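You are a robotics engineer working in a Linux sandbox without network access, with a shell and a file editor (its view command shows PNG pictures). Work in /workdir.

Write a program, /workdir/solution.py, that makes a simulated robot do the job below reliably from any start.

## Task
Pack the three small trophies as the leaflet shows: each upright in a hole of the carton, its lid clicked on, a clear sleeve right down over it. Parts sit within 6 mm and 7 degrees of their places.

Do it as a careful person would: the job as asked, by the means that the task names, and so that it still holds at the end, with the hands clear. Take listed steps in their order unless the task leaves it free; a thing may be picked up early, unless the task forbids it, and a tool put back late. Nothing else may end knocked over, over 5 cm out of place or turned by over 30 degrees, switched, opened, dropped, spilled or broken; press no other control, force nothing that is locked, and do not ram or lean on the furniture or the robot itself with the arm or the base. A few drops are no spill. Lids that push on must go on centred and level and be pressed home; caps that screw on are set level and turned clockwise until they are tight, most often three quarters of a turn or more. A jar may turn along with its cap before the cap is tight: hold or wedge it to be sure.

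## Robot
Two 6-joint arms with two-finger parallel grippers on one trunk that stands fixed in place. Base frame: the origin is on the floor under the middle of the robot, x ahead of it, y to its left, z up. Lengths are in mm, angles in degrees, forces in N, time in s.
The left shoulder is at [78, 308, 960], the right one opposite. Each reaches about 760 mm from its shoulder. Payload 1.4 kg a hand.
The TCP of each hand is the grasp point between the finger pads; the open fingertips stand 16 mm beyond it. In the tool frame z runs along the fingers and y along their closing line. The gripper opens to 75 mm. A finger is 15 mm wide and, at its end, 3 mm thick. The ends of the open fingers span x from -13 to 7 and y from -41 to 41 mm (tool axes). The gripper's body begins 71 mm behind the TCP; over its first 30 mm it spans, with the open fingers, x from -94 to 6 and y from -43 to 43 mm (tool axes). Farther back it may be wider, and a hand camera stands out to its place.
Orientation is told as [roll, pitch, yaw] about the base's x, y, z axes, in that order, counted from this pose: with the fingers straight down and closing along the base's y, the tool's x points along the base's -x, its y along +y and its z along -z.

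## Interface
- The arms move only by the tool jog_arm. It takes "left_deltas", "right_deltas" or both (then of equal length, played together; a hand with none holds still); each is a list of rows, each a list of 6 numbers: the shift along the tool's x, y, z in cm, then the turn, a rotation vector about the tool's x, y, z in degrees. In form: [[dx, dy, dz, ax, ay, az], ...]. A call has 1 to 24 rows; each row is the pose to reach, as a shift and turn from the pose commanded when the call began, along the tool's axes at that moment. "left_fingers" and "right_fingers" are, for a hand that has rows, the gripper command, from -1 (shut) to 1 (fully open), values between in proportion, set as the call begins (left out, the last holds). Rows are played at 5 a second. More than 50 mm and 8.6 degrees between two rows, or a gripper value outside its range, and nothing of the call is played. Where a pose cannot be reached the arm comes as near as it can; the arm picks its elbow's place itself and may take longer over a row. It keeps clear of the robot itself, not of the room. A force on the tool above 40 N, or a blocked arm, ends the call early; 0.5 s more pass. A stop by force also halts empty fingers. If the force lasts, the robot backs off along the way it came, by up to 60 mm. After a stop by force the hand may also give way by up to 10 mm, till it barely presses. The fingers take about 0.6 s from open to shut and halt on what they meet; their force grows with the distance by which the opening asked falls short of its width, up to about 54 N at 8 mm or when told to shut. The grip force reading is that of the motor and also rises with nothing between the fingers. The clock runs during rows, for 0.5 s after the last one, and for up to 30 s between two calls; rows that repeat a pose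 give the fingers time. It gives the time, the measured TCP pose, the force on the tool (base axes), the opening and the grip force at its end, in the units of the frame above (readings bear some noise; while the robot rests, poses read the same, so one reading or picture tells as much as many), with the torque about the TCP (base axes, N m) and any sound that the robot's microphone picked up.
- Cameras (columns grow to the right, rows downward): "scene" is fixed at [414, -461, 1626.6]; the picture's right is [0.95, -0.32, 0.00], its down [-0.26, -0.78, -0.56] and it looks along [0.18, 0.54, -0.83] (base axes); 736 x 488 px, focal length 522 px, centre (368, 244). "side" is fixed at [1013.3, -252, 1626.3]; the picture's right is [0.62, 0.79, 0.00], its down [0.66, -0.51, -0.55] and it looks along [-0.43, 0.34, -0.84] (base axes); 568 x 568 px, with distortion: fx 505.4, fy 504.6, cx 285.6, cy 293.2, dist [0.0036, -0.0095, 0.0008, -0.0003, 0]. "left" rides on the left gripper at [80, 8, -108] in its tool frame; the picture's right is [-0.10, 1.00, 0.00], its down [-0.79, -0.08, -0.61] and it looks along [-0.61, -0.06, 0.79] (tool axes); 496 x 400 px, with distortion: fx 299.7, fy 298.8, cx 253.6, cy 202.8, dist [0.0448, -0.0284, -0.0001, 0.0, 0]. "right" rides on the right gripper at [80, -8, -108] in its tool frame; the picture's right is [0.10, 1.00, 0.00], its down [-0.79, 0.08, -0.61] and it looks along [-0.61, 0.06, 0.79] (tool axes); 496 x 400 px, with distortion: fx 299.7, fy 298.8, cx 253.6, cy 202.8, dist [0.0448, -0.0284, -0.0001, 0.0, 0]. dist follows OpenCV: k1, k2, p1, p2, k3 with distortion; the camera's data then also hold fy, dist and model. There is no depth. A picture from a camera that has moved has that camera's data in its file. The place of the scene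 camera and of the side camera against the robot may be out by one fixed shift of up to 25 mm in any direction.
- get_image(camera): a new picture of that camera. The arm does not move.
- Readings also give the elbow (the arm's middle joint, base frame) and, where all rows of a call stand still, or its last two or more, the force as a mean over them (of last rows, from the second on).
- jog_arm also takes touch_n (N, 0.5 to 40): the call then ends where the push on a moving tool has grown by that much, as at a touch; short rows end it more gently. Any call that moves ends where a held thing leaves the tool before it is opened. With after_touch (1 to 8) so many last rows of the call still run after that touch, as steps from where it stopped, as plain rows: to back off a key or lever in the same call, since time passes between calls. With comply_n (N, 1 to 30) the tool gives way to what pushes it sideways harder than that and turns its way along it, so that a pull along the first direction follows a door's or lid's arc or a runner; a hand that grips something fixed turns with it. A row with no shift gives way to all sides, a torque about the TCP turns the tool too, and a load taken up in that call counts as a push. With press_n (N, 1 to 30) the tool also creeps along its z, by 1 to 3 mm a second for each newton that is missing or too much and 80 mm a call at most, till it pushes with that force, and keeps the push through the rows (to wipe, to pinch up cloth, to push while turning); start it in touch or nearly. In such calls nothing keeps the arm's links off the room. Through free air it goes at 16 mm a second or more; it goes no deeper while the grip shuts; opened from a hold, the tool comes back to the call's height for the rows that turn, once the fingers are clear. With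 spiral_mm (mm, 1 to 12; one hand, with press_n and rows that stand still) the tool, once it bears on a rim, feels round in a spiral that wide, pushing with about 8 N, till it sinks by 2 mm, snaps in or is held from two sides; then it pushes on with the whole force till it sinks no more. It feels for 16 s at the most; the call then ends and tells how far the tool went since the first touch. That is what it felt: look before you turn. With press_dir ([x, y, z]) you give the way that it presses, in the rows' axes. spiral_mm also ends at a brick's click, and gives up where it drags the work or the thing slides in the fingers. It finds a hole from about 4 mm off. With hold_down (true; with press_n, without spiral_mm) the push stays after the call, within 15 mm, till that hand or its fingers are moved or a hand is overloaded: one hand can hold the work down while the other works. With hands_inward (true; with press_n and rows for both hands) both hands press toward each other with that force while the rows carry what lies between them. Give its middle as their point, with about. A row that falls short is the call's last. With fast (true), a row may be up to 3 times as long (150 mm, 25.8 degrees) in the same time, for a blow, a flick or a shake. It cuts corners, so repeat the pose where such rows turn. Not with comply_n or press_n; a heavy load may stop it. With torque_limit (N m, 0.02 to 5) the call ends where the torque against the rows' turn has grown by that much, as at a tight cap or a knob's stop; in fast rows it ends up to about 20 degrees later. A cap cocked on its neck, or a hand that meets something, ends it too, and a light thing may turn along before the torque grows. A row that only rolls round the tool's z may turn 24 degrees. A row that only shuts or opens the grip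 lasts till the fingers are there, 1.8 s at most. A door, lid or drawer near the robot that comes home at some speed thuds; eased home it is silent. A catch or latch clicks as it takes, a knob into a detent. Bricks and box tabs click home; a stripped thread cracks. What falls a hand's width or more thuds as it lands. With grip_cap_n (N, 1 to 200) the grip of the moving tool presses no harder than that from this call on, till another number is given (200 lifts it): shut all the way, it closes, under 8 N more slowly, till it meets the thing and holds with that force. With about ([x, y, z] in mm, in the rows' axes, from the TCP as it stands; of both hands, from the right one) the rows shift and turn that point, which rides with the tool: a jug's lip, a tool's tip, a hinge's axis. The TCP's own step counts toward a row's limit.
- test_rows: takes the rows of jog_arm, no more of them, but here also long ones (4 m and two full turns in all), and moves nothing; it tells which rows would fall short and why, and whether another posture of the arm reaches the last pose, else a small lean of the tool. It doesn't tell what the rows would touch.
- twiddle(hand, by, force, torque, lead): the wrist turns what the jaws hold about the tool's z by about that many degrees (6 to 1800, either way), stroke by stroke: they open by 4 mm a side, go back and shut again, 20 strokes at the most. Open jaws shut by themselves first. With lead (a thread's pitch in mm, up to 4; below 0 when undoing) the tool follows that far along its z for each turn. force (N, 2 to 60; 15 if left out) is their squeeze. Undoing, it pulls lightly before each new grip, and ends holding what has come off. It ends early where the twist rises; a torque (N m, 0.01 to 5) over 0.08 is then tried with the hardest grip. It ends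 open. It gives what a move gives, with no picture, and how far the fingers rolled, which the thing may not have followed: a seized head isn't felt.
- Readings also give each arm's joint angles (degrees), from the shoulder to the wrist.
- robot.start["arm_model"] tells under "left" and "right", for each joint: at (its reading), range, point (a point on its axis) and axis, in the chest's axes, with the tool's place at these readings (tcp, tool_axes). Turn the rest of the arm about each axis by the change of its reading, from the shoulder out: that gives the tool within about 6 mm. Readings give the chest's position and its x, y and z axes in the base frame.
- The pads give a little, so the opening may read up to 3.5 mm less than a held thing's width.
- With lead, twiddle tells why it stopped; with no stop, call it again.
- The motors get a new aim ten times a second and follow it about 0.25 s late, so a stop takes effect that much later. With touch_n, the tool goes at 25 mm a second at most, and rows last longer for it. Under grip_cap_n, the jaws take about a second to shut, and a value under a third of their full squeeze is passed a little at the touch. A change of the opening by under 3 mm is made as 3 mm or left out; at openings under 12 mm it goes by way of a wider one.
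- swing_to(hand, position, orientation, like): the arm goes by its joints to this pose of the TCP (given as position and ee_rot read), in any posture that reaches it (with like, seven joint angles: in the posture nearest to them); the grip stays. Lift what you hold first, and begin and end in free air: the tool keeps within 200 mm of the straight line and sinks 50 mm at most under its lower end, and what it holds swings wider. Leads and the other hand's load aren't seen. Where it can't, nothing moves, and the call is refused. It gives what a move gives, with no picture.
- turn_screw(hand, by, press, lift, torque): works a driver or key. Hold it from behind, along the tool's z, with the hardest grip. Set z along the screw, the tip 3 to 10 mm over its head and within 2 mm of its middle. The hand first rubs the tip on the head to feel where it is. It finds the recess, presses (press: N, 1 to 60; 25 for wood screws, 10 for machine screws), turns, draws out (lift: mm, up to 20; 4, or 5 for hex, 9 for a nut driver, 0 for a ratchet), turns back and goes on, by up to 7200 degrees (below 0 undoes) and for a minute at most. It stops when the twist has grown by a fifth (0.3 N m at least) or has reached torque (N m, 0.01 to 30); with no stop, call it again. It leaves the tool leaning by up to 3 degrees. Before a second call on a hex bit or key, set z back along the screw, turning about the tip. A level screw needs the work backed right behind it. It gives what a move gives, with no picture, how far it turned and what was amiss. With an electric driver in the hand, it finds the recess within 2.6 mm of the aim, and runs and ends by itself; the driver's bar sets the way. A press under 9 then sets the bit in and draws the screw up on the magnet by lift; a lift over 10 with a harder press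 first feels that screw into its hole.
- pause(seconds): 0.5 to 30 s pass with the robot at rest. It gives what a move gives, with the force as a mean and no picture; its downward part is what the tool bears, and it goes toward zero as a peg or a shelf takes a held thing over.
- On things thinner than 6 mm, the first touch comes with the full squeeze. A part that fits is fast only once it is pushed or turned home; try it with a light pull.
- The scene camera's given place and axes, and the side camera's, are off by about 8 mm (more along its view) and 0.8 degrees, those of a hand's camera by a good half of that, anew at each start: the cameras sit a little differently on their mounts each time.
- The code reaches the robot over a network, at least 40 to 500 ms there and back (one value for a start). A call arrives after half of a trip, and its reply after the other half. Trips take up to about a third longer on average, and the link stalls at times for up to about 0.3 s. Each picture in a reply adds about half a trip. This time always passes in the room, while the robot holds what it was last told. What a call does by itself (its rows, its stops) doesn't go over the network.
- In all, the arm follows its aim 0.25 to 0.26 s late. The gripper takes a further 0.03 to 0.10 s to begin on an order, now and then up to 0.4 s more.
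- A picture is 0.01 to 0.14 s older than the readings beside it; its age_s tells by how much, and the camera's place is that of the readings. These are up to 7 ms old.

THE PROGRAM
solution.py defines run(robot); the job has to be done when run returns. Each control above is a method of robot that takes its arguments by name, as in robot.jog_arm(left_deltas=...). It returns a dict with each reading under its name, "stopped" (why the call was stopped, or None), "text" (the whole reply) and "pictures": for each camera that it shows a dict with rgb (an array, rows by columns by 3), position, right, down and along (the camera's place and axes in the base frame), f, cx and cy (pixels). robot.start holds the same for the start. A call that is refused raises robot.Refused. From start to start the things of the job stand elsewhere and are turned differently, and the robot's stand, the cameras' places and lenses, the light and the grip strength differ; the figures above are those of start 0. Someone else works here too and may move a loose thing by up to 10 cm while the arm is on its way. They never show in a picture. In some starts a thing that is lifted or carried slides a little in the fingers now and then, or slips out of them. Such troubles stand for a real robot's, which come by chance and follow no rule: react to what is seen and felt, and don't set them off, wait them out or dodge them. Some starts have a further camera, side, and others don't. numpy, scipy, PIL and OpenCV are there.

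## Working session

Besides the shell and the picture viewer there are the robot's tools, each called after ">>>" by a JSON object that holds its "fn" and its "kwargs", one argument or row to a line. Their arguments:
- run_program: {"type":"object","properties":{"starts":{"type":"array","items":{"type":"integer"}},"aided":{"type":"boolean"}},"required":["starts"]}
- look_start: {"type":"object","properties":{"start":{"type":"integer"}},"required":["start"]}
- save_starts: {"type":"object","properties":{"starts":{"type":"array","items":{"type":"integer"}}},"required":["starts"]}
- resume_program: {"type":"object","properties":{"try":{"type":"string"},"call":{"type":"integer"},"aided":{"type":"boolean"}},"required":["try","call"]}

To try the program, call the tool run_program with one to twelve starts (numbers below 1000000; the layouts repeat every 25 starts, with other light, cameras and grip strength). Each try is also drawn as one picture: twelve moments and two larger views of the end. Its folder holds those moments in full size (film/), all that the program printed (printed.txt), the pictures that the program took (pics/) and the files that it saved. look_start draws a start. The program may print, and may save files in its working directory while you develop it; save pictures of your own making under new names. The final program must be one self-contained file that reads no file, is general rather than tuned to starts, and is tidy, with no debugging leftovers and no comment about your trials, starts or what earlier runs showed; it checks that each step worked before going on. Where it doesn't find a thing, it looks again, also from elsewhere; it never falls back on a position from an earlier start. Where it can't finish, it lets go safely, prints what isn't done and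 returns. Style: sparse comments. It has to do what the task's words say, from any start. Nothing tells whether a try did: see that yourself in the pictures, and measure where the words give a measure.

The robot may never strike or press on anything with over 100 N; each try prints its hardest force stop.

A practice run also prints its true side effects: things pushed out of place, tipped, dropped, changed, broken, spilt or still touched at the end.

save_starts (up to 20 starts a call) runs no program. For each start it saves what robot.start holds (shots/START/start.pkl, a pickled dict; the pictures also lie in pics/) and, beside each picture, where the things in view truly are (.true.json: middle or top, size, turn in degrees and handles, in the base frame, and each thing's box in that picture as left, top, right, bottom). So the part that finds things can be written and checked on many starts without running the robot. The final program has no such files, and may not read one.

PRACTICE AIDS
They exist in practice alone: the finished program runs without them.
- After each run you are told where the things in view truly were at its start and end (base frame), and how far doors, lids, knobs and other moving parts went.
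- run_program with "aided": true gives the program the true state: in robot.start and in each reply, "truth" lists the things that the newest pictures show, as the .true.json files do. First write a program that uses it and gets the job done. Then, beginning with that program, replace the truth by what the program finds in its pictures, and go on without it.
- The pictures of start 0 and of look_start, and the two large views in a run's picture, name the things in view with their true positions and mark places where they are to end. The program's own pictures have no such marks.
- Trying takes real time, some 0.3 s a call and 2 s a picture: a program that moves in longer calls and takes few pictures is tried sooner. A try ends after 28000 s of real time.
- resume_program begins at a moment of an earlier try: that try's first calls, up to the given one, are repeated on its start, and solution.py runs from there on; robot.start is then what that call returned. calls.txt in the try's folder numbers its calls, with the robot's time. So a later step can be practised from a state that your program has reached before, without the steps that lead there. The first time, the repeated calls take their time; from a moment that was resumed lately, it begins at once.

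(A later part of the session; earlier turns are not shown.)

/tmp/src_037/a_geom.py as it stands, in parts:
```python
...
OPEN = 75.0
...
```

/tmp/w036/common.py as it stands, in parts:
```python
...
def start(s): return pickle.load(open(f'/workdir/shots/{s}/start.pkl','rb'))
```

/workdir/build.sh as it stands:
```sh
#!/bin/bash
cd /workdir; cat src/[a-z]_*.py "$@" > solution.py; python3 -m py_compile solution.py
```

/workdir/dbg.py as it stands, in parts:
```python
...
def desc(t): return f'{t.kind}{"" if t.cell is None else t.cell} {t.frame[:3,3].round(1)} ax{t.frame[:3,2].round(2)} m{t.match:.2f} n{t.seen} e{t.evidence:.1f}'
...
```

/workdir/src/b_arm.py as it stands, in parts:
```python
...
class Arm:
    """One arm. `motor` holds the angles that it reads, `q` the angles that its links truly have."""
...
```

```bash
cd /workdir && cat src/g_job.py
```

```text
# ---------------------------------------------------------------- the job

GRIP_FORCE = {"trophy": 25, "lid": 200, "sleeve": 16}
LIFT = {"trophy": 70, "lid": 40, "sleeve": 40}
# Heights over its seat: where a part arrives, and where it passes the hole's mouth, the cup's rim, the ribs or the cell's walls.
HOVER = {"trophy": 52, "lid": 26, "sleeve": 178}
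NARROWS = {"trophy": [(29, 14)], "lid": [(10, 1)], "sleeve": [(98, 80), (18, 3)]}
NUDGES = shift([0, 0, -0.5, -0.5], [0, 0, 2, -2])
# What the other hand looks at meanwhile: heights over the seat, radius, and from what distance and elevation.
WATCHED = {"trophy": ((35, 70, 140), 25, 220, 45), "lid": ((-15, 25), 22, 160, 30), "sleeve": ((15, 25, 160), 36, 260, 35)}
MOST_TROUBLES = 20


class Job(Scene):
    def __init__(self, robot):
        super().__init__(robot)
        self.in_a_row = 0

    def look_posts(self, arm, part, tool, gap):
        """Postures just short of a grasp from which the part shows well: one from another angle, then the best."""
        pitch, back, up = grid([0, -15, 15, -30, 30, -45, 45, -60, 60], [0, 30], [0, 50])
        q = arm.inverse(shift(z=up) @ tool @ turn("y", pitch) @ shift(z=-APPROACH - back))
        able = [0, *np.flatnonzero((arm.room(q) > 3) & (self.clearance(arm, q, gap) > 15))]
        q, pitch, back = q[able], pitch[able], (back + 2 * up)[able]
        views = [self.last_view[arm].imagined(posture, gap) for posture in q]
        shown = [len(in_sight(part, view, self.things)[0]) * norm(np.cross(unit(view.frame[:3, 3] - part.middle), part.frame[:3, 2])) for view in views]
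        merit = np.minimum(shown, 70) - np.abs(pitch) / 3 - back / 5
        best = merit.argmax()
        merit += np.minimum(np.abs(pitch - pitch[best]), 30)
        merit[best] -= 30
        return q[[merit.argmax(), best]]

    def grasp(self, arm, part, tool):
        """Takes a part from where it rests, or from the other hand."""
        other, hold = self.other(arm), inv(tool) @ part.frame
        gap = opening(part.kind, inv(hold))
        for _ in range(3):
            views, prior = ([self.picture(other)], gripped(other, 2)) if other.held is part else ([], resting(part, 6))
            for q in self.look_posts(arm, part, part.frame @ inv(hold), gap):
                self.travel(arm, q, gap)
                views.insert(0, self.picture(arm))
            if self.track(views, [part], [prior]) < 8:
                break
        else:
            raise Trouble(f"the {part.kind} does not keep still")
        tool = part.frame @ inv(hold)
        if lean(inv(tool) @ arm.tool) > 8 or norm((inv(tool) @ arm.tool)[:2, 3]) > 15:
            self.travel(arm, arm.inverse(tool @ shift(z=-APPROACH)))
        for back in (APPROACH / 2, 0):
            arm.glide(tool @ shift(z=-back))
            arm.settle(tool @ shift(z=-back), within=1.3, tries=2)
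        arm.send([arm.aim], 0, grip_cap_n=GRIP_FORCE[part.kind])
        height = along(inv(hold), 6)[2]
        if abs(arm.gap - width(part.kind, inv(hold))) > 6:
            self.let_go(arm, gap)
            raise Trouble(f"the {arm.side} hand missed the {part.kind}")
        hold = inv(arm.tool) @ part.frame @ shift(z=height)
        centred = shift(*hold[:3, 3] * [1, 0, 1]) @ turn("y", np.degrees(np.arctan2(hold[0, 2], hold[2, 2])))
        part.frame = arm.tool @ moved_onto(hold, centred) @ shift(z=-height)
        arm.take(part)

    def let_go(self, arm, least_gap=0.0):
        arm.release(max(arm.gap + 20, least_gap))
        arm.glide(arm.tool @ shift(z=-APPROACH))

    def rate_seat(self, arm, part, cell, grips):
        return self.rate(arm, part, self.seat(part.kind, cell), grips, HOVER[part.kind], 6 if part.kind == "lid" else 1)

    def rank_cells(self, kind):
        """A handicap for each open cell: how much harder the others get once it is filled."""
        ghosts = {cell: Thing(kind, self.seat(kind, cell)) for cell in self.open_cells(kind)}

        def effort(cell):
            return np.mean([min(8, self.rate_seat(arm, ghosts[cell], cell, SETTING_HOLDS[kind])[0].min()) for arm in self.arms])

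        now, harm = {cell: effort(cell) for cell in ghosts}, {}
        for cell, ghost in ghosts.items():
            self.things.append(ghost)
            harm[cell] = sum(effort(later) - now[later] for later in ghosts if later != cell)
            self.things.pop()
        return harm

    def setting_costs(self, arm, part, cells):
        return np.min([self.rate_seat(arm, part, cell, SETTING_HOLDS[part.kind])[0] + handicap for cell, handicap in cells.items()], 0)

    def ways_to_take(self, part, frame, sets, detours=True):
        """Cost, arm, tool pose and frame of a resting part for each way to get it to a cell; `sets` are the arms' setting costs."""
        frames = [frame] + [frame @ shift(z=SLEEVE_HEIGHT) @ turn("x", 180)] * int(part.kind == "sleeve" and lean(frame) > 45)
        for arm, frame in itertools.product(self.arms, frames):
            # A part held low has to change hands once, one held by its top twice; the last resort is to put it down on the way.
            ways = [(SETTING_HOLDS, sets[arm]), (LOW_HOLDS, sets[self.other(arm)].min() + 3.5), (TOP_HOLDS, sets[arm].min() + 7)]
            for grips, onward in ways[:3 if detours else 1]:
                if part.kind in grips:
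                    costs, tools = self.rate(arm, part, frame, grips[part.kind], self.lift(Thing(part.kind, frame)))
                    costs += np.minimum(onward, 20) + self.in_a_row * (self.random.random(len(costs)) + self.random.random())
                    yield costs.min(), arm, tools[costs.argmin()], frame

    def fetch(self, parts, cells):
        """Picks up the part that takes the least trouble to get to one of the cells."""
        sets, options = {arm: self.setting_costs(arm, parts[0], cells) for arm in self.arms}, []
        for part in parts:
            # A part on the carton goes first, and so does one at the end of the reach while the way to it is free.
            urgency = 40 * self.over_carton(part) + (max(min(norm((part.frame - a.base)[:2, 3]) for a in self.arms) - 715, 0) / 9) ** 2
            options += [(cost - urgency, part, *way) for cost, *way in self.ways_to_take(part, part.frame, sets)]
        cost, part, arm, tool, frame = min(options, key=lambda option: option[0])
        if cost < np.inf:
            part.frame = frame
            self.pick_up(arm, part, tool)
        elif part.kind == "lid" and lean(frame) < 10 and not self.over_carton(part):
            self.rake(part)
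        else:
            for arm in self.arms:
                arm.padding /= 3
            raise Trouble(f"no {part.kind} can be reached")

    def pick_up(self, arm, part, tool):
        self.park(self.other(arm))
        self.grasp(arm, part, tool)
        part.home = None if self.over_carton(part) else part.frame
        arm.glide(shift(z=self.lift(part)) @ arm.tool)

    def lift(self, part):
        return (HOVER if self.over_carton(part) else LIFT)[part.kind]

    def over_carton(self, part):
        return (np.abs(place(inv(self.carton.frame), part.middle)[0, :2]) < [135, 55]).all()

    def hand_over(self, giver, cells):
        taker, part = self.other(giver), giver.held
        if part.kind not in LOW_HOLDS:
            meeting = None
        elif at_top(part.kind, inv(giver.hold)):
            grips = LOW_HOLDS[part.kind]
            meeting = self.meeting(giver, grips, 2 * np.abs(grips[:, 2, 2] - 0.3) + self.setting_costs(giver, part, cells).min())
        else:
            meeting = self.meeting(giver, SETTING_HOLDS[part.kind], self.setting_costs(taker, part, cells))
        if meeting is None:
            return self.put_down(giver, {arm: self.setting_costs(arm, part, cells) for arm in self.arms})
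        gives, takes = meeting
        self.park(taker)
        self.travel(giver, giver.inverse(gives))
        self.grasp(taker, part, giver.tool @ inv(gives) @ takes)
        self.let_go(giver)
        self.park(giver)

    def put_down(self, arm, sets=None):
        """Puts the held part back, or on a free spot; given the arms' setting costs, where it can be taken by a better hold."""
        part, draw, count, options = arm.held, self.random, 4000, []
        stances = np.array([np.eye(4), *(shift(z=3) @ LYING[part.kind] @ turn("y", [0, -20, -45]))])
        which = draw.choice([1, 1, 1, 2, 3] if part.kind == "trophy" else [0, 1], count)
        spots = shift(draw.uniform(180, np.where(which, 580, 400)), draw.uniform(-90, 130, count))
        frames, drawback = self.bench @ spots @ turn("z", draw.uniform(0, 360, count)) @ stances[which], np.array([0, 8, 40, 60])[which]
        if part.home is not None:
            frames[0], drawback[0] = part.home, 70 if sets else -10
        free = self.distance(place(frames, part.skin()) * [1, 1, 0] + along(self.bench, 32) * UP, [part]).min(1)
        for i in np.flatnonzero(free > 5):
            (cost,), (tool,) = self.rate(arm, part, frames[i], inv(arm.hold)[None], 70)
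            if cost < np.inf:
                onward = min(25, *(way[0] for way in self.ways_to_take(part, frames[i], sets, detours=False))) if sets else 0
                options.append((cost + onward + drawback[i] + 40 / free[i], tool))
            if len(options) == 50:
                break
        if not options:
            raise Trouble(f"no room to put the {part.kind} down")
        tool = min(options, key=lambda option: option[0])[1]
        self.park(self.other(arm))
        self.travel(arm, arm.inverse(shift(z=70) @ tool))
        arm.glide(tool)
        self.let_go(arm)

    def rake(self, lid):
        """Draws a lid that lies beyond reach nearer, with a sleeve held over it."""
        arm, over, options = min(self.arms, key=lambda arm: norm((lid.frame - arm.base)[:2, 3])), shift(*along(lid.frame, 10)), []
        pull = 65 * unit((arm.base - lid.frame)[:3, 3] * [1, 1, 0])
        for sleeve in (t for t in self.all("sleeve") if t.cell is None):
            costs, tools = self.rate(arm, sleeve, sleeve.frame, SETTING_HOLDS["sleeve"], LIFT["sleeve"])
            costs += self.rate(arm, sleeve, over, SETTING_HOLDS["sleeve"], 50)[0] + norm(sleeve.middle - lid.middle - pull) / 50
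            options.append((costs.min(), sleeve, tools[costs.argmin()]))
        cost, sleeve, tool = min(options, key=lambda option: option[0], default=(np.inf, None, None))
        if cost == np.inf:
            raise Trouble("no lid can be reached")
        self.pick_up(arm, sleeve, tool)
        costs, tools = self.rate(arm, sleeve, over, inv(arm.hold)[None], 50)
        if costs[0] < np.inf and self.clearance(arm, arm.line(shift(*pull + 10 * UP) @ tools[0], shift(z=10) @ tools[0]), skip=[lid]).min() > 0:
            self.travel(arm, arm.inverse(shift(z=50) @ tools[0]))
            for step in (-50 * UP, pull, 50 * UP):
                arm.glide(shift(*step) @ arm.tool, 0.25)
            lid.frame = shift(*0.75 * pull) @ lid.frame
        self.put_down(arm)

    def bearer(self, kind, cell):
        return self.placed("trophy", cell) if kind == "lid" else self.carton

    def line_up(self, arm, cell, posts, height, within):
        """Brings the held part over its seat, as the cameras see them; returns the tool's pose at the seat."""
        part, lid = arm.held, self.placed("lid", cell)
        below = [self.bearer(part.kind, cell)] + [lid] * (height == HOVER["sleeve"])
        for _ in range(6):
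            surprise = self.track(self.watch(arm, posts), [part, *below], [gripped(arm), *(resting(thing, 4) for thing in below)])
            seat = self.seat(part.kind, cell)
            if part.kind == "sleeve" and height > SLEEVE_HEIGHT / 2:
                # Till it is over the ribs, a sleeve follows the trophy's lean.
                seat = shift(*0.7 * (lid.frame - seat)[:2, 3]) @ seat
            goal, off = moved_onto(part.frame, seat) @ inv(arm.hold), inv(seat) @ part.frame
            if norm(off[:2, 3]) > 5 or lean(off) > 2:
                arm.glide(shift(z=height) @ goal)
            arm.settle(shift(z=height) @ goal, arm.hold[:3, 3], 0.7 * within)
            if surprise < 5 and norm(off[:2, 3]) < 3 * within and lean(off) < 2 * within:
                return goal
        raise Trouble(f"the {part.kind} will not line up")

    def creep(self, arm, goal, top, bottom):
        """Lowers the held part in small steps; tells whether it got down."""
        for height in np.repeat(np.arange(top - 3, bottom - 1, -3), 2):
            arm.settle(shift(z=height) @ goal, arm.hold[:3, 3], 1.2, 1)
            off = (arm.held.frame - shift(z=height) @ goal @ arm.hold)[:3, 3]
            if off[2] > 4.5 or norm(off[:2]) > 5:
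                return False
        if arm.held.kind == "lid":
            arm.press(arm.held.frame[:3, 3], 22)
            return arm.snapped
        return True

    def lower(self, arm, cell, posts):
        part, hover, arm.snapped = arm.held, HOVER[arm.held.kind], False
        goal = self.line_up(arm, cell, posts, hover, 2.5)
        for top, bottom in NARROWS[part.kind]:
            for nudge in NUDGES:
                arm.glide(shift(z=top) @ goal)
                goal = self.line_up(arm, cell, posts, top, 1.5)
                if self.creep(arm, nudge @ goal, top, bottom):
                    break
                if top > SLEEVE_HEIGHT / 2:
                    # A touch on the ribs may have changed the trophy's lean.
                    arm.glide(shift(z=hover) @ goal)
                    goal = self.line_up(arm, cell, posts, hover, 2.5)
            else:
                raise Trouble(f"the {part.kind} does not go home")
        if part.kind != "lid":
            arm.glide(shift(z=-1.5) @ goal, 0.2)
            if (part.frame - goal @ arm.hold)[2, 3] > 5:
                raise Trouble(f"the {part.kind} does not go right down")

    def watch_posts(self, arm, cell, tool):
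        """Two postures from which the other hand sees the held part go into its seat."""
        part, watcher = arm.held, self.other(arm)
        heights, radius, distance, elevation = WATCHED[part.kind]
        points = place(self.seat(part.kind, cell), np.vstack([radius * SQUARE + z * UP for z in heights]))
        busy = arm.inverse(np.array([*shift(z=HOVER[part.kind] * np.array([0.2, 0, 0.5, 1])) @ tool, tool @ shift(z=-APPROACH)]))
        own, eyes, posts = [part] + [t for t in self.things if t.cell == cell], [(tool @ arm.mount)[:3, 3]], []
        for _ in range(2):
            q = self.viewpoint(self.last_view[watcher], points, distance, elevation, eyes, own, busy)
            if q is not None:
                posts.append(q)
                eyes = [(watcher.forward(q) @ watcher.mount)[:3, 3]]
        return posts

    def set_in(self, arm, cell, tool):
        """Sets the held part in its place while the other hand watches."""
        part, watcher = arm.held, self.other(arm)
        base, hover = self.bearer(part.kind, cell), shift(z=HOVER[part.kind]) @ tool
        self.park(watcher)
        self.travel(arm, arm.inverse(hover))
        posts = self.watch_posts(arm, cell, tool)
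        if posts:
            self.travel(watcher, posts[0], OPEN)
        try:
            self.lower(arm, cell, posts)
        except Trouble:
            if not (part.kind == "lid" and arm.snapped):
                arm.glide(shift(z=max(hover[2, 3] - arm.tool[2, 3], 5)) @ arm.tool)
                raise
        part.frame = moved_onto(part.frame, self.seat(part.kind, cell))
        self.let_go(arm)
        part.cell = cell
        self.track(self.watch(arm, posts), [part, base], [resting(part, 1.5, 5), resting(base, 3)])
        if not (part.kind == "lid" or self.seated(part, cell)):
            part.cell = None
            raise Trouble(f"the {part.kind} did not stay in its place")

    def advance(self, kind):
        """Takes the next step toward having one more part of a kind in its place."""
        cells, arm = self.rank_cells(kind), next((arm for arm in self.arms if arm.held), None)
        if arm is None:
            parts = [part for part in self.all(kind) if part.cell is None]
            if not parts:
                raise Trouble(f"a {kind} is nowhere to be seen")
            return self.fetch([part for part in parts if self.over_carton(part)] or parts, cells)
        if arm.held.kind != kind:
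            return self.put_down(arm)
        rated = {cell: self.rate_seat(arm, arm.held, cell, inv(arm.hold)[None]) for cell in cells}
        cell = min(cells, key=lambda cell: rated[cell][0][0] + cells[cell])
        costs, tools = rated[cell]
        return self.set_in(arm, cell, tools[0]) if costs[0] < np.inf else self.hand_over(arm, cells)

    def pack(self):
        self.explore()
        troubles, fresh = 0, False
        for _ in range(70):
            try:
                if not fresh:
                    self.take_stock(widely=self.in_a_row > 1)
                    fresh = True
                kind = next((kind for kind in PARTS if self.open_cells(kind)), None)
                if kind is None:
                    return
                self.advance(kind)
                self.in_a_row = 0
            except Trouble as trouble:
                print(f"Trying again: {trouble}.")
                troubles, self.in_a_row, fresh = troubles + 1, self.in_a_row + 1, False
                if troubles > MOST_TROUBLES or self.in_a_row > 6:
                    break
        raise Trouble("too much went wrong")

    def withdraw(self):
        for arm in sorted(self.arms, key=lambda arm: arm.held is not None):
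            with contextlib.suppress(Trouble):
                if arm.held:
                    self.put_down(arm)
                self.park(arm)


def run(robot):
    job = Job(robot)
    try:
        job.pack()
    except (Trouble, robot.Refused) as trouble:
        print(f"Giving up: {trouble}.")
    job.withdraw()
    missing = [f"{kind} in cell {cell + 1}" for kind in PARTS for cell in range(3) if not job.placed(kind, cell)]
    print("Not done: " + ", ".join(missing) + "." if missing else "All three trophies are packed.")
```

```bash
cd /workdir && cat sv2.py ld.py ed.py ev.sh seg.sh; (OMP_NUM_THREADS=1 timeout 560 python3 sv2.py 036 037 > /tmp/sv2.txt 2>&1 &) 
```

```text
__name__0=__name__; __name__='x'
exec(open('sv.py').read())
__name__=__name__0
LOG=[]
_locate=locate
def locate(t,*a,**k):
    _locate(t,*a,**k); LOG.append(t)
def two(run):
    out=[]
    for k in range(sum(s['what']=='survey' for s in load(run)[1])):
        LOG.clear(); J,V=redo(run,k); line=f'{run[9:]}.{k} {len(V)}v'
        for kind in PARTS:
            T=sorted([t for t in LOG if t.kind==kind],key=lambda t:-t.evidence); D=[]
            for t in T:
                if all(norm(t.middle-d.middle)>25 for d in D): D.append(t)
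            line+=f' |{kind[0]} '+' '.join(f'{t.evidence:.1f}'+('' if t in J.things else '-')+('L' if (lean(t.frame)>30)!=(kind=="trophy") else '') for t in D[:5])
        out.append(line)
    return out
if __name__=='__main__':
    runs=[os.path.basename(p) for a in sys.argv[1:] for p in sorted(glob.glob(f'runs/{a}*'))]
    print('\n'.join(sum(Pool(2).map(two,runs,1),[])))
import pickle,time,types,glob,sys
for f in sorted(glob.glob('/workdir/src/[a-z]_*.py')): exec(compile(open(f).read(),f,'exec'))
np.set_printoptions(suppress=True,precision=2,linewidth=220)
from sheet import sheet
def loadlog(run): return pickle.load(open(glob.glob(f'/workdir/runs/{run}*/log.pkl')[0],'rb'))
def track(run,side):
    log=loadlog(run); a=Arm(types.SimpleNamespace(start=log[0]),side); T=a.forward(a.aim)
    for i,r in enumerate(log[1:],1):
        n,k=r['call']
        if 'clock' not in r: continue
        a.read(r)
        if side+'_deltas' in k: T=T@from_step(np.array(k[side+'_deltas'][-1])*[10,10,10,1,1,1])
        elif n!='pause': continue
        ax,at=a.axes(a.motor); p=a.forward(a.motor)[:3,3]
        tau=(ax*(np.cross((p-at)/1000,r[side+'_contact_force'])+r[side+'_wrist_torque'])).sum(1)
        yield i,r,a.inverse(T),a.motor,tau
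exec(open('/workdir/aid.py').read())
def views(run,first=None,cal=True):
    log=loadlog(run); s=int(glob.glob(f'/workdir/runs/{run}*')[0].split('start')[1]); rb=types.SimpleNamespace(start=log[0],last=log[0]); W,L,R=setup(rb,s); V=[]
    for i,r in enumerate(log):
        if 'clock' in r:
            for a in W.arms: a.read(r)
        if 'tag' in r:
            c=list(r['pictures'])[0]; k=c=='right'; v=View(r['pictures'][c],W.arms[k],W.arms[1-k]); v.i=i; v.truth=r.get('truth'); V.append(v)
    return W,V
def overlay(v,things,others=(),z=2,crop=None):
    im=cv2.resize((255*(v.rgb[...,::-1]/255.)**.75).astype(np.uint8),None,fx=z,fy=z,interpolation=cv2.INTER_CUBIC); U=[]
    for t in things:
        eye=v.frame[:3,3]; p,n,c=outline(t.kind,place(inv(t.frame),eye)[0]); p=place(t.frame,p); u=v.project(p)
        ok=(sample(v.layers()[2],u)>.99)&~hidden(eye,p,[o for o in others if o is not t],*v.other)
        for a in u[ok]: cv2.circle(im,tuple(((a+.5)*z*16-8).astype(int)),16,(0,0,255),-1,cv2.LINE_AA,4); U.append(a)
    if crop and U:
        U=np.array(U); c=(U.max(0)+U.min(0))/2*z; h=(np.ptp(U,axis=0).max()/2+10)*z; k=crop/2/h
        im=cv2.warpAffine(im,np.array([[k,0,crop/2-k*c[0]],[0,k,crop/2-k*c[1]]]),(crop,crop))
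    elif crop: return None
    return im
import os
def survey(run):
    log=loadlog(run); rb=types.SimpleNamespace(start=log[0],last=log[0]); A=[Arm(rb,'left'),Arm(rb,'right')]; V=[]
    for i,r in enumerate(log):
        if 'clock' in r:
            for a in A: a.read(r)
        if 'tag' in r:
            c=list(r['pictures'])[0]; k=c=='right'; v=View(r['pictures'][c],A[k],A[1-k]); v.i=i; V.append(v)
    f=f'/tmp/cal_{run}.pkl'
    if not os.path.exists(f):
        C=Calibration(A)
        for a in A: C.measure_fingers(a,[v for v in V[:12] if v.arm is a])
        for v in V[:22]: C.add(v)
        C.solve([60,30,12,6,3,2,1.5,1.5]); pickle.dump([np.r_[a.offsets,a.mount_error,a.trim_error] for a in A],open(f,'wb'))
    for a,o in zip(A,pickle.load(open(f,'rb'))): a.correct(o)
    W=Space(A); W.rb=rb; W.d=np.zeros(3); return W,V
R18=[f'018_start{s}/' for s in (2,64,22,17,35,0,8,34)]
def loadlog(run): return pickle.load(open(glob.glob(f'/workdir/runs/{run}'+('' if 'start' in run else '*')+'/log.pkl')[0],'rb'))
R18=[r[:-1] for r in R18]
def planmap(views,corner,extent,colour,level,others,cell=1.5):
    size=tuple(int(e/cell) for e in extent); height,width=views[0].rgb.shape[:2]; pixels=vec(np.arange(4,width,8),np.arange(4,height,8)[:,None]); total=0; floor=corner@shift(z=level)
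    for view in views:
        st=np.maximum(-view.rays(pixels)[...,2],0); ground=view.on_plane(pixels[st>.4],floor[2,3]); st[st>.4]*=~hidden(view.frame[:3,3],ground,others,*view.other)
        weight=view.layers()[2]*cv2.resize(np.float32(ramp(st,.4,1)**2),(width,height))
        warp=view.lens@(inv(view.frame)@floor)[:3,[0,1,3]]*[cell,cell,1]
        total+=cv2.warpPerspective(cv2.merge([cv2.blur(view.colour(colour),(3,3))*weight,weight]),warp,size,flags=cv2.INTER_LINEAR|cv2.WARP_INVERSE_MAP)*(view.frame[2,3]>floor[2,3]+30)
    return (total[...,0]/(total[...,1]+.05))[::-1]
def grey(a): return cv2.cvtColor(np.uint8(np.clip(a,0,1)*255),cv2.COLOR_GRAY2BGR)
def sideimg(t,v,H,R,k=8):
    eye=place(inv(t.frame),v.frame[:3,3])[0]; s=unit(np.cross(UP,eye)); h,r=np.meshgrid(np.arange(-8,H+8,1/k),np.arange(-R,R,1/k))
    u=v.project(place(t.frame,r[...,None]*s+h[...,None]*UP)); w=sample(v.layers()[2],u)[...,None]*np.exp(-((h-eye[2])/norm(eye[:2])/.3)**2)[...,None]
    return np.dstack([sample(v.rgb.astype(np.float32),u)[...,::-1]*w,w])
def sideshow(tot,kind,H,R,k=8):
    im=np.uint8(255*np.clip(tot[...,:3]/(tot[...,3:]+1e-6)/255,0,1)**.7)
    for z0,r0,z1,r1,c in SURFACES[kind]:
        for s in (-1,1): cv2.line(im,(int((z0+8)*k),int((R+s*r0)*k)),(int((z1+8)*k),int((R+s*r1)*k)),(0,0,255) if c is not None else (255,255,255),1)
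    for z in range(0,H+1,10): cv2.putText(im,str(z),(int((z+8)*k),14),0,.45,(255,255,255)); cv2.line(im,(int((z+8)*k),0),(int((z+8)*k),30),(255,255,255))
    return im
_L={}
def load(run):
    if run not in _L: _L.clear(); _L[run]=(pickle.load(open(f'/workdir/runs/{run}/log.pkl','rb')),pickle.load(open(f'/workdir/runs/{run}/snaps.pkl','rb')))
    return _L[run]
def restore(run,sn):
    log,S=load(run); J=Job(types.SimpleNamespace(start=log[0])); J.bench=sn['bench']; J.things=[]
    for k,f,c in sn['things']: t=Thing(k,f); t.cell=c; J.things.append(t)
    J.carton=(J.all('carton') or [None])[0]; J.tray_top=12
    for a,c,s in zip(J.arms,sn['cal'],sn['arms']):
        a.correct(c); a.__dict__.update(s); a.held=None if s['held'] is None else J.things[s['held']]
    return J
def getview(run,J,n):
    log,S=load(run); s=next(s for s in S if s['what']=='view' and s['n']==n); a=J.arms[s['side']]; keep=dict(a.__dict__); f=a.held and a.held.frame
    v=View(log[n]['pictures'][a.side],a,J.other(a)); a.__dict__.update(keep); v.bent,v.gap=s['bent'],s['gap']; v.other_state=(J.other(a),*s['other']); v.i=n; v.truth=log[n].get('truth'); J.last_view[a]=v
    if a.held: a.held.frame=f
    return v
def tracks(run,only=None):
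    for sn in load(run)[1]:
        if sn['what']=='track' and (only is None or sn['n'] in only):
            J=restore(run,sn); yield sn,J,[getview(run,J,n) for n in sn.get('views') or [sn['n']+1+k for k in range(len(sn['eyes']))]],[J.things[i] for i in sn['which']]
def label(im,s): return cv2.putText(im,s,(4,16),0,.55,(0,255,255),2)
def tile(ims,cols,path='/tmp/o.png'):
    ims=[i for i in ims if i is not None]; ims+=[ims[0]*0]*(-len(ims)%cols); cv2.imwrite(path,np.vstack([np.hstack(ims[i:i+cols]) for i in range(0,len(ims),cols)]))
_tile=tile
def tile(ims,cols,path='/tmp/o.png'):
    _tile(ims,cols,path); im=cv2.imread(path); k=min(1,1600/im.shape[1]); cv2.imwrite(path,cv2.resize(im,None,fx=k,fy=k,interpolation=cv2.INTER_AREA))
def sub(path, old, new, count=1):
    path={'a':'a_geom','b':'b_arm','c':'c_calib','d':'d_see','e':'e_plan','f':'f_look','g':'g_job'}[path]; path=f'/workdir/src/{path}.py'
    s=open(path).read(); assert old in s, (path, old); open(path,'w').write(s.replace(old,new,count))
def block(path, start, end, new):
    p={'a':'a_geom','b':'b_arm','c':'c_calib','d':'d_see','e':'e_plan','f':'f_look','g':'g_job'}[path]; p=f'/workdir/src/{p}.py'
    s=open(p).read(); i=s.index(start); j=s.index(end,i+1) if end else len(s); open(p,'w').write(s[:i]+new+s[j:])
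#!/bin/bash
# events only
cat /workdir/runs/$1/log.txt | sed "s/  */ /g;s/\[ /[/g" | grep -v '^ #' | cut -c1-${2:-170}
#!/bin/bash
# seg.sh run from to [width] : log lines between call numbers
awk -v a=$2 -v b=$3 '{ if (match($0,/^  #[0-9]+/)) n=substr($0,4,RLENGTH-3)+0; if (n>=a && n<=b) print }' /workdir/runs/$1/log.txt | sed "s/'left_fingers'/f/;s/'right_fingers'/f/;s/'grip_cap_n'/cap/;s/  */ /g;s/\[ /[/g;s/, / /g;s/ t=[0-9.]*//;s/ [0-9.]*s$//" | grep -v ' pic ' | cut -c1-${4:-170}
```

```bash
cd /workdir && cat > inj.py <<'EOF'
# ---- dev: let go of a carried part on purpose, to exercise the recovery
MOST_TROUBLES = 12
_send = Arm.send
PLAN = {}
def send(a, aims, gap=None, **o):
    if not PLAN:
        seed = int(abs(sum(a.robot.start['left_position']) * 1000 + np.sum(a.robot.start['pictures']['left']['rgb'][:20]))); R = np.random.default_rng(seed)
        PLAN.update(R=R, left={'trophy': R.integers(3, 150) if R.random() < 0.5 else 10**6, 'lid': R.integers(3, 45), 'sleeve': R.integers(3, 55)}); print('PLAN', PLAN['left'])
    caller = [sys._getframe(i).f_code.co_name for i in (1, 2, 3)]
    if a.held and caller[0] == 'follow' and (caller[1] == 'travel' or caller[2] == 'pick_up'):
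        k = PLAN['left'][a.held.kind]; PLAN['left'][a.held.kind] -= len(aims)
        if 0 < k <= len(aims):
            _send(a, aims[:k], gap, **o); thing, a.held = a.held, None
            print('== DROP', desc(thing)); _send(a, [a.aim] * 3, OPEN); a.held = thing
            return _send(a, [a.aim] * 3, 0)
    return _send(a, aims, gap, **o)
Arm.send = send
EOF
grep -c . runs/037_start42/log.txt; python3 - <<'EOF'
import re
for run in ['037_start42','037_start80','036_start205']:
    kind=None; held=False; tot={}
    for l in open(f'/workdir/runs/{run}/log.txt'):
        m=re.match(r'== advance (\w+)',l)
        if m: kind=m[1]
        m=re.match(r'  #\d+ t=\S+ (\w) (\d+) .* gap (\S+) (\S+)',l)
        if m and float(m[4])>8 and int(m[2])>4: tot.setdefault(kind,[]).append(int(m[2]))
    print(run,tot)
EOF
sleep 300; cat /tmp/sv2.txt
```

```text
867
037_start42 {'trophy': [8, 24, 5, 8, 24, 20, 8, 22, 16, 5], 'lid': [5, 12, 6, 17, 5, 17], 'sleeve': [5, 14, 9, 8, 6, 20, 9, 8, 6, 18, 8, 7]}
037_start80 {'trophy': [7, 21, 18, 7, 10, 21, 7, 15, 18, 24, 6, 5], 'lid': [5, 13, 5, 16, 5, 19], 'sleeve': [5, 18, 8, 7, 5, 18, 9, 7, 6, 23, 8, 7]}
036_start205 {'trophy': [7, 15, 18, 8, 21, 12, 7, 16, 24, 11, 5, 6], 'lid': [6, 11, 5, 19, 6, 24, 5], 'sleeve': [6, 20, 8, 7, 5, 14, 8, 7, 5, 18, 10, 7]}
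```

```bash
cd /workdir && sleep 120; cat /tmp/sv2.txt; pgrep -f sv2.py
```

```text
the carton is nowhere to be seen
204.0 15v |t 9.1 8.0 6.1 1.9- 1.1- |l 9.1 9.0 6.5 0.1- -0.3- |s 7.1 7.0 6.2 0.2- -0.5-
204.1 11v |t 7.4 6.6 6.4 0.9- 0.2- |l 8.9 8.7 8.4 2.0- 0.3- |s 6.6 6.2 4.2 -0.4- -1.2-
205.0 15v |t 9.7 9.3 8.4 1.4- -0.8- |l 8.9 7.8 7.7 0.9- -0.9- |s 7.3 6.9 5.5 -0.7- -0.8-
205.1 11v |t 9.9 9.7L 6.6 1.7- -1.3-L |l 7.2 6.9 6.0 2.0- 0.1- |s 6.7 6.3 5.9 -0.4- -1.1-
209.0 15v |t 9.3 7.1 6.0 2.8- 1.3- |l 8.7 8.6 7.7 -0.1- -0.7- |s 7.4 5.6 4.4 -0.5- -0.6-
209.1 11v |t 9.6 8.9L 7.1L 1.5- -0.2- |l 7.1 6.9 6.8 0.3- -0.2- |s 4.8 4.3 3.6 0.4- 0.4-
209.2 11v |t 10.2 9.1L 8.9L 1.9- 0.6- |l 5.9 5.8 3.9 1.4- 0.6- |s 5.2 4.7 3.6 -0.2- -1.5-
209.3 6v |t  |l  |s 3.3 2.8 1.6- 0.8- 0.7-L
209.4 6v |t  |l  |s 7.7 6.9 1.4- 1.1- 0.5-
211.0 15v |t 8.4 7.9 6.9 -1.4- -1.8- |l 9.2 8.5 5.6 1.2- -0.4- |s 7.5 7.2 6.7 -0.9- -1.0-
213.0 15v |t 8.6 7.4 5.9 1.9- 1.3- |l 7.7 6.9 4.8 1.4- 0.6- |s 6.8 6.3 5.3 -0.7- -0.8-
213.1 11v |t 8.7L 7.5 6.8L -1.0- -1.8- |l 4.8 3.7 3.2 0.6- -0.8- |s 6.0 5.6 4.9 -0.5- -0.8-
213.2 11v |t 9.1L 9.0L 8.0 1.8- -0.8- |l 6.3 5.8 5.6 -0.0- -0.3- |s 7.7 6.9 5.5 0.1- -0.6-
217.0 15v |t  |l  |s 
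217.1 15v |t 7.6 5.6 4.8 -1.2- -1.4- |l 10.9 9.9 8.4 0.5- -0.1- |s 8.2 7.7 6.5 0.4- -0.6-
218.0 15v |t 10.0 7.8 6.4 1.9- 1.0- |l 8.9 6.5 6.3 0.1- 0.0- |s 8.5 6.9 6.8 -0.5- -0.6-
218.1 11v |t  |l  |s 7.1 5.8 5.5 0.9- 0.1-
218.2 11v |t  |l  |s 7.2 6.9 6.4 1.6- 1.0-
219.0 15v |t 8.7 7.0 5.2 1.8- 0.9- |l 10.4 9.5 9.2 1.6- 0.3- |s 8.3 6.3 5.0 0.0- -0.0-
219.1 11v |t 8.7L 8.4 5.9L 0.3- -1.1- |l 7.5 6.4 5.8 1.0- -0.0- |s 7.7 6.1 5.6 0.7- 0.6-
219.2 11v |t 9.1L 8.2L 7.8 0.2- -1.1- |l 7.1 4.6 1.9L 1.3- 1.2-L |s 7.4 6.9 6.5 0.5- 0.1-
219.3 11v |t 8.9L 7.5L 1.5- -1.4- -2.0- |l 8.3 5.9 -0.1- -0.1- -0.9- |s 5.4 5.1 4.5 0.4- -0.1-
42.0 15v |t 9.9 8.6 8.2 1.8- 0.1- |l 7.6 7.0 5.7 2.6- -0.0- |s 6.9 6.8 5.9 0.3- -0.2-
42.1 11v |t 7.1L -0.2- -0.6- -1.9- |l 4.8 -0.0- -0.0- -2.4- -2.5- |s 6.8 5.5 5.3 0.2- 0.0-
52.0 15v |t 7.4 7.0 6.3 1.6- -1.1- |l 10.2 8.5 7.2 1.8- 0.0- |s 7.1 5.1 4.6 0.1- -0.8-
52.1 11v |t 8.0 6.2 5.1 0.9- 0.2- |l 9.1 7.8 6.9 1.2- 0.9- |s 5.5 4.7 3.8 0.2- -1.4-
52.2 11v |t  |l  |s 9.8 9.0L 8.0 1.5- 0.9-
52.3 11v |t  |l  |s 10.6 7.9L 6.5 1.6- 1.0-
52.4 11v |t  |l  |s 9.6 8.3L 6.9 0.6- 0.6-
52.5 6v |t  |l  |s 6.5L 4.2 1.1- 0.8- 0.8-
52.6 11v |t  |l  |s 10.4 7.7L 7.5 1.2- 0.7-
52.7 11v |t  |l  |s 8.1L 7.7 7.2 3.3- 1.2-
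52.8 11v |t  |l  |s 9.0L 8.4 7.4 1.3- 0.4-
62.0 15v |t 10.4 8.8 7.2 1.4- 1.0- |l 9.3 6.7 5.9 1.9- 1.6- |s 7.4 7.1 5.7 2.3- 1.4-
64.0 15v |t 9.3 8.5 7.1 0.8- 0.3- |l 8.0 7.8 7.4 1.3- -0.8- |s 7.3 5.6 3.4 0.6- -0.3-
77.0 15v |t 9.9 7.8 6.6 2.3- 1.5- |l 7.7 6.9 6.4 0.4- -0.3- |s 6.1 5.7 4.5 0.4- -0.4-
77.1 11v |t 9.1 9.0L 6.5 2.7- 1.0- |l 8.3 6.1 5.5 -0.1- -0.7- |s 6.3 5.5 5.3 0.8- 0.3-
80.0 15v |t 10.2 9.0 8.2 2.4- 1.9- |l 8.3 5.6 5.6 1.6- 1.4- |s 6.5 5.6 5.4 1.5- -0.3-
87.0 15v |t 9.0 8.2 7.1 2.0- 0.8- |l 8.6 6.5 5.1 1.3- -0.8- |s 8.3 6.5 5.0 0.7- -0.9-
87.1 11v |t 10.1L -0.3- -0.8- -1.1- |l 6.7 -0.4- -1.8- -1.8- -3.2- |s 7.6 5.7 4.1 1.2- 0.9-
97.0 15v |t 9.3 8.8 7.0 1.5- 1.2- |l 9.3 7.2 7.2 0.3- -0.5- |s 6.2 6.1 4.5 0.5- -0.2-
97.1 11v |t 6.0 5.3 5.3 0.1- -0.4- |l 9.6 8.6 7.2 0.2- 0.1- |s 7.1 5.4 5.4 1.1-L -1.3-
```

```bash
cd /workdir && ./build.sh dev.py dbg.py inj.py && rm -rf /tmp/src_038 && cp -r src /tmp/src_038 && echo ok
```

```text
ok
```

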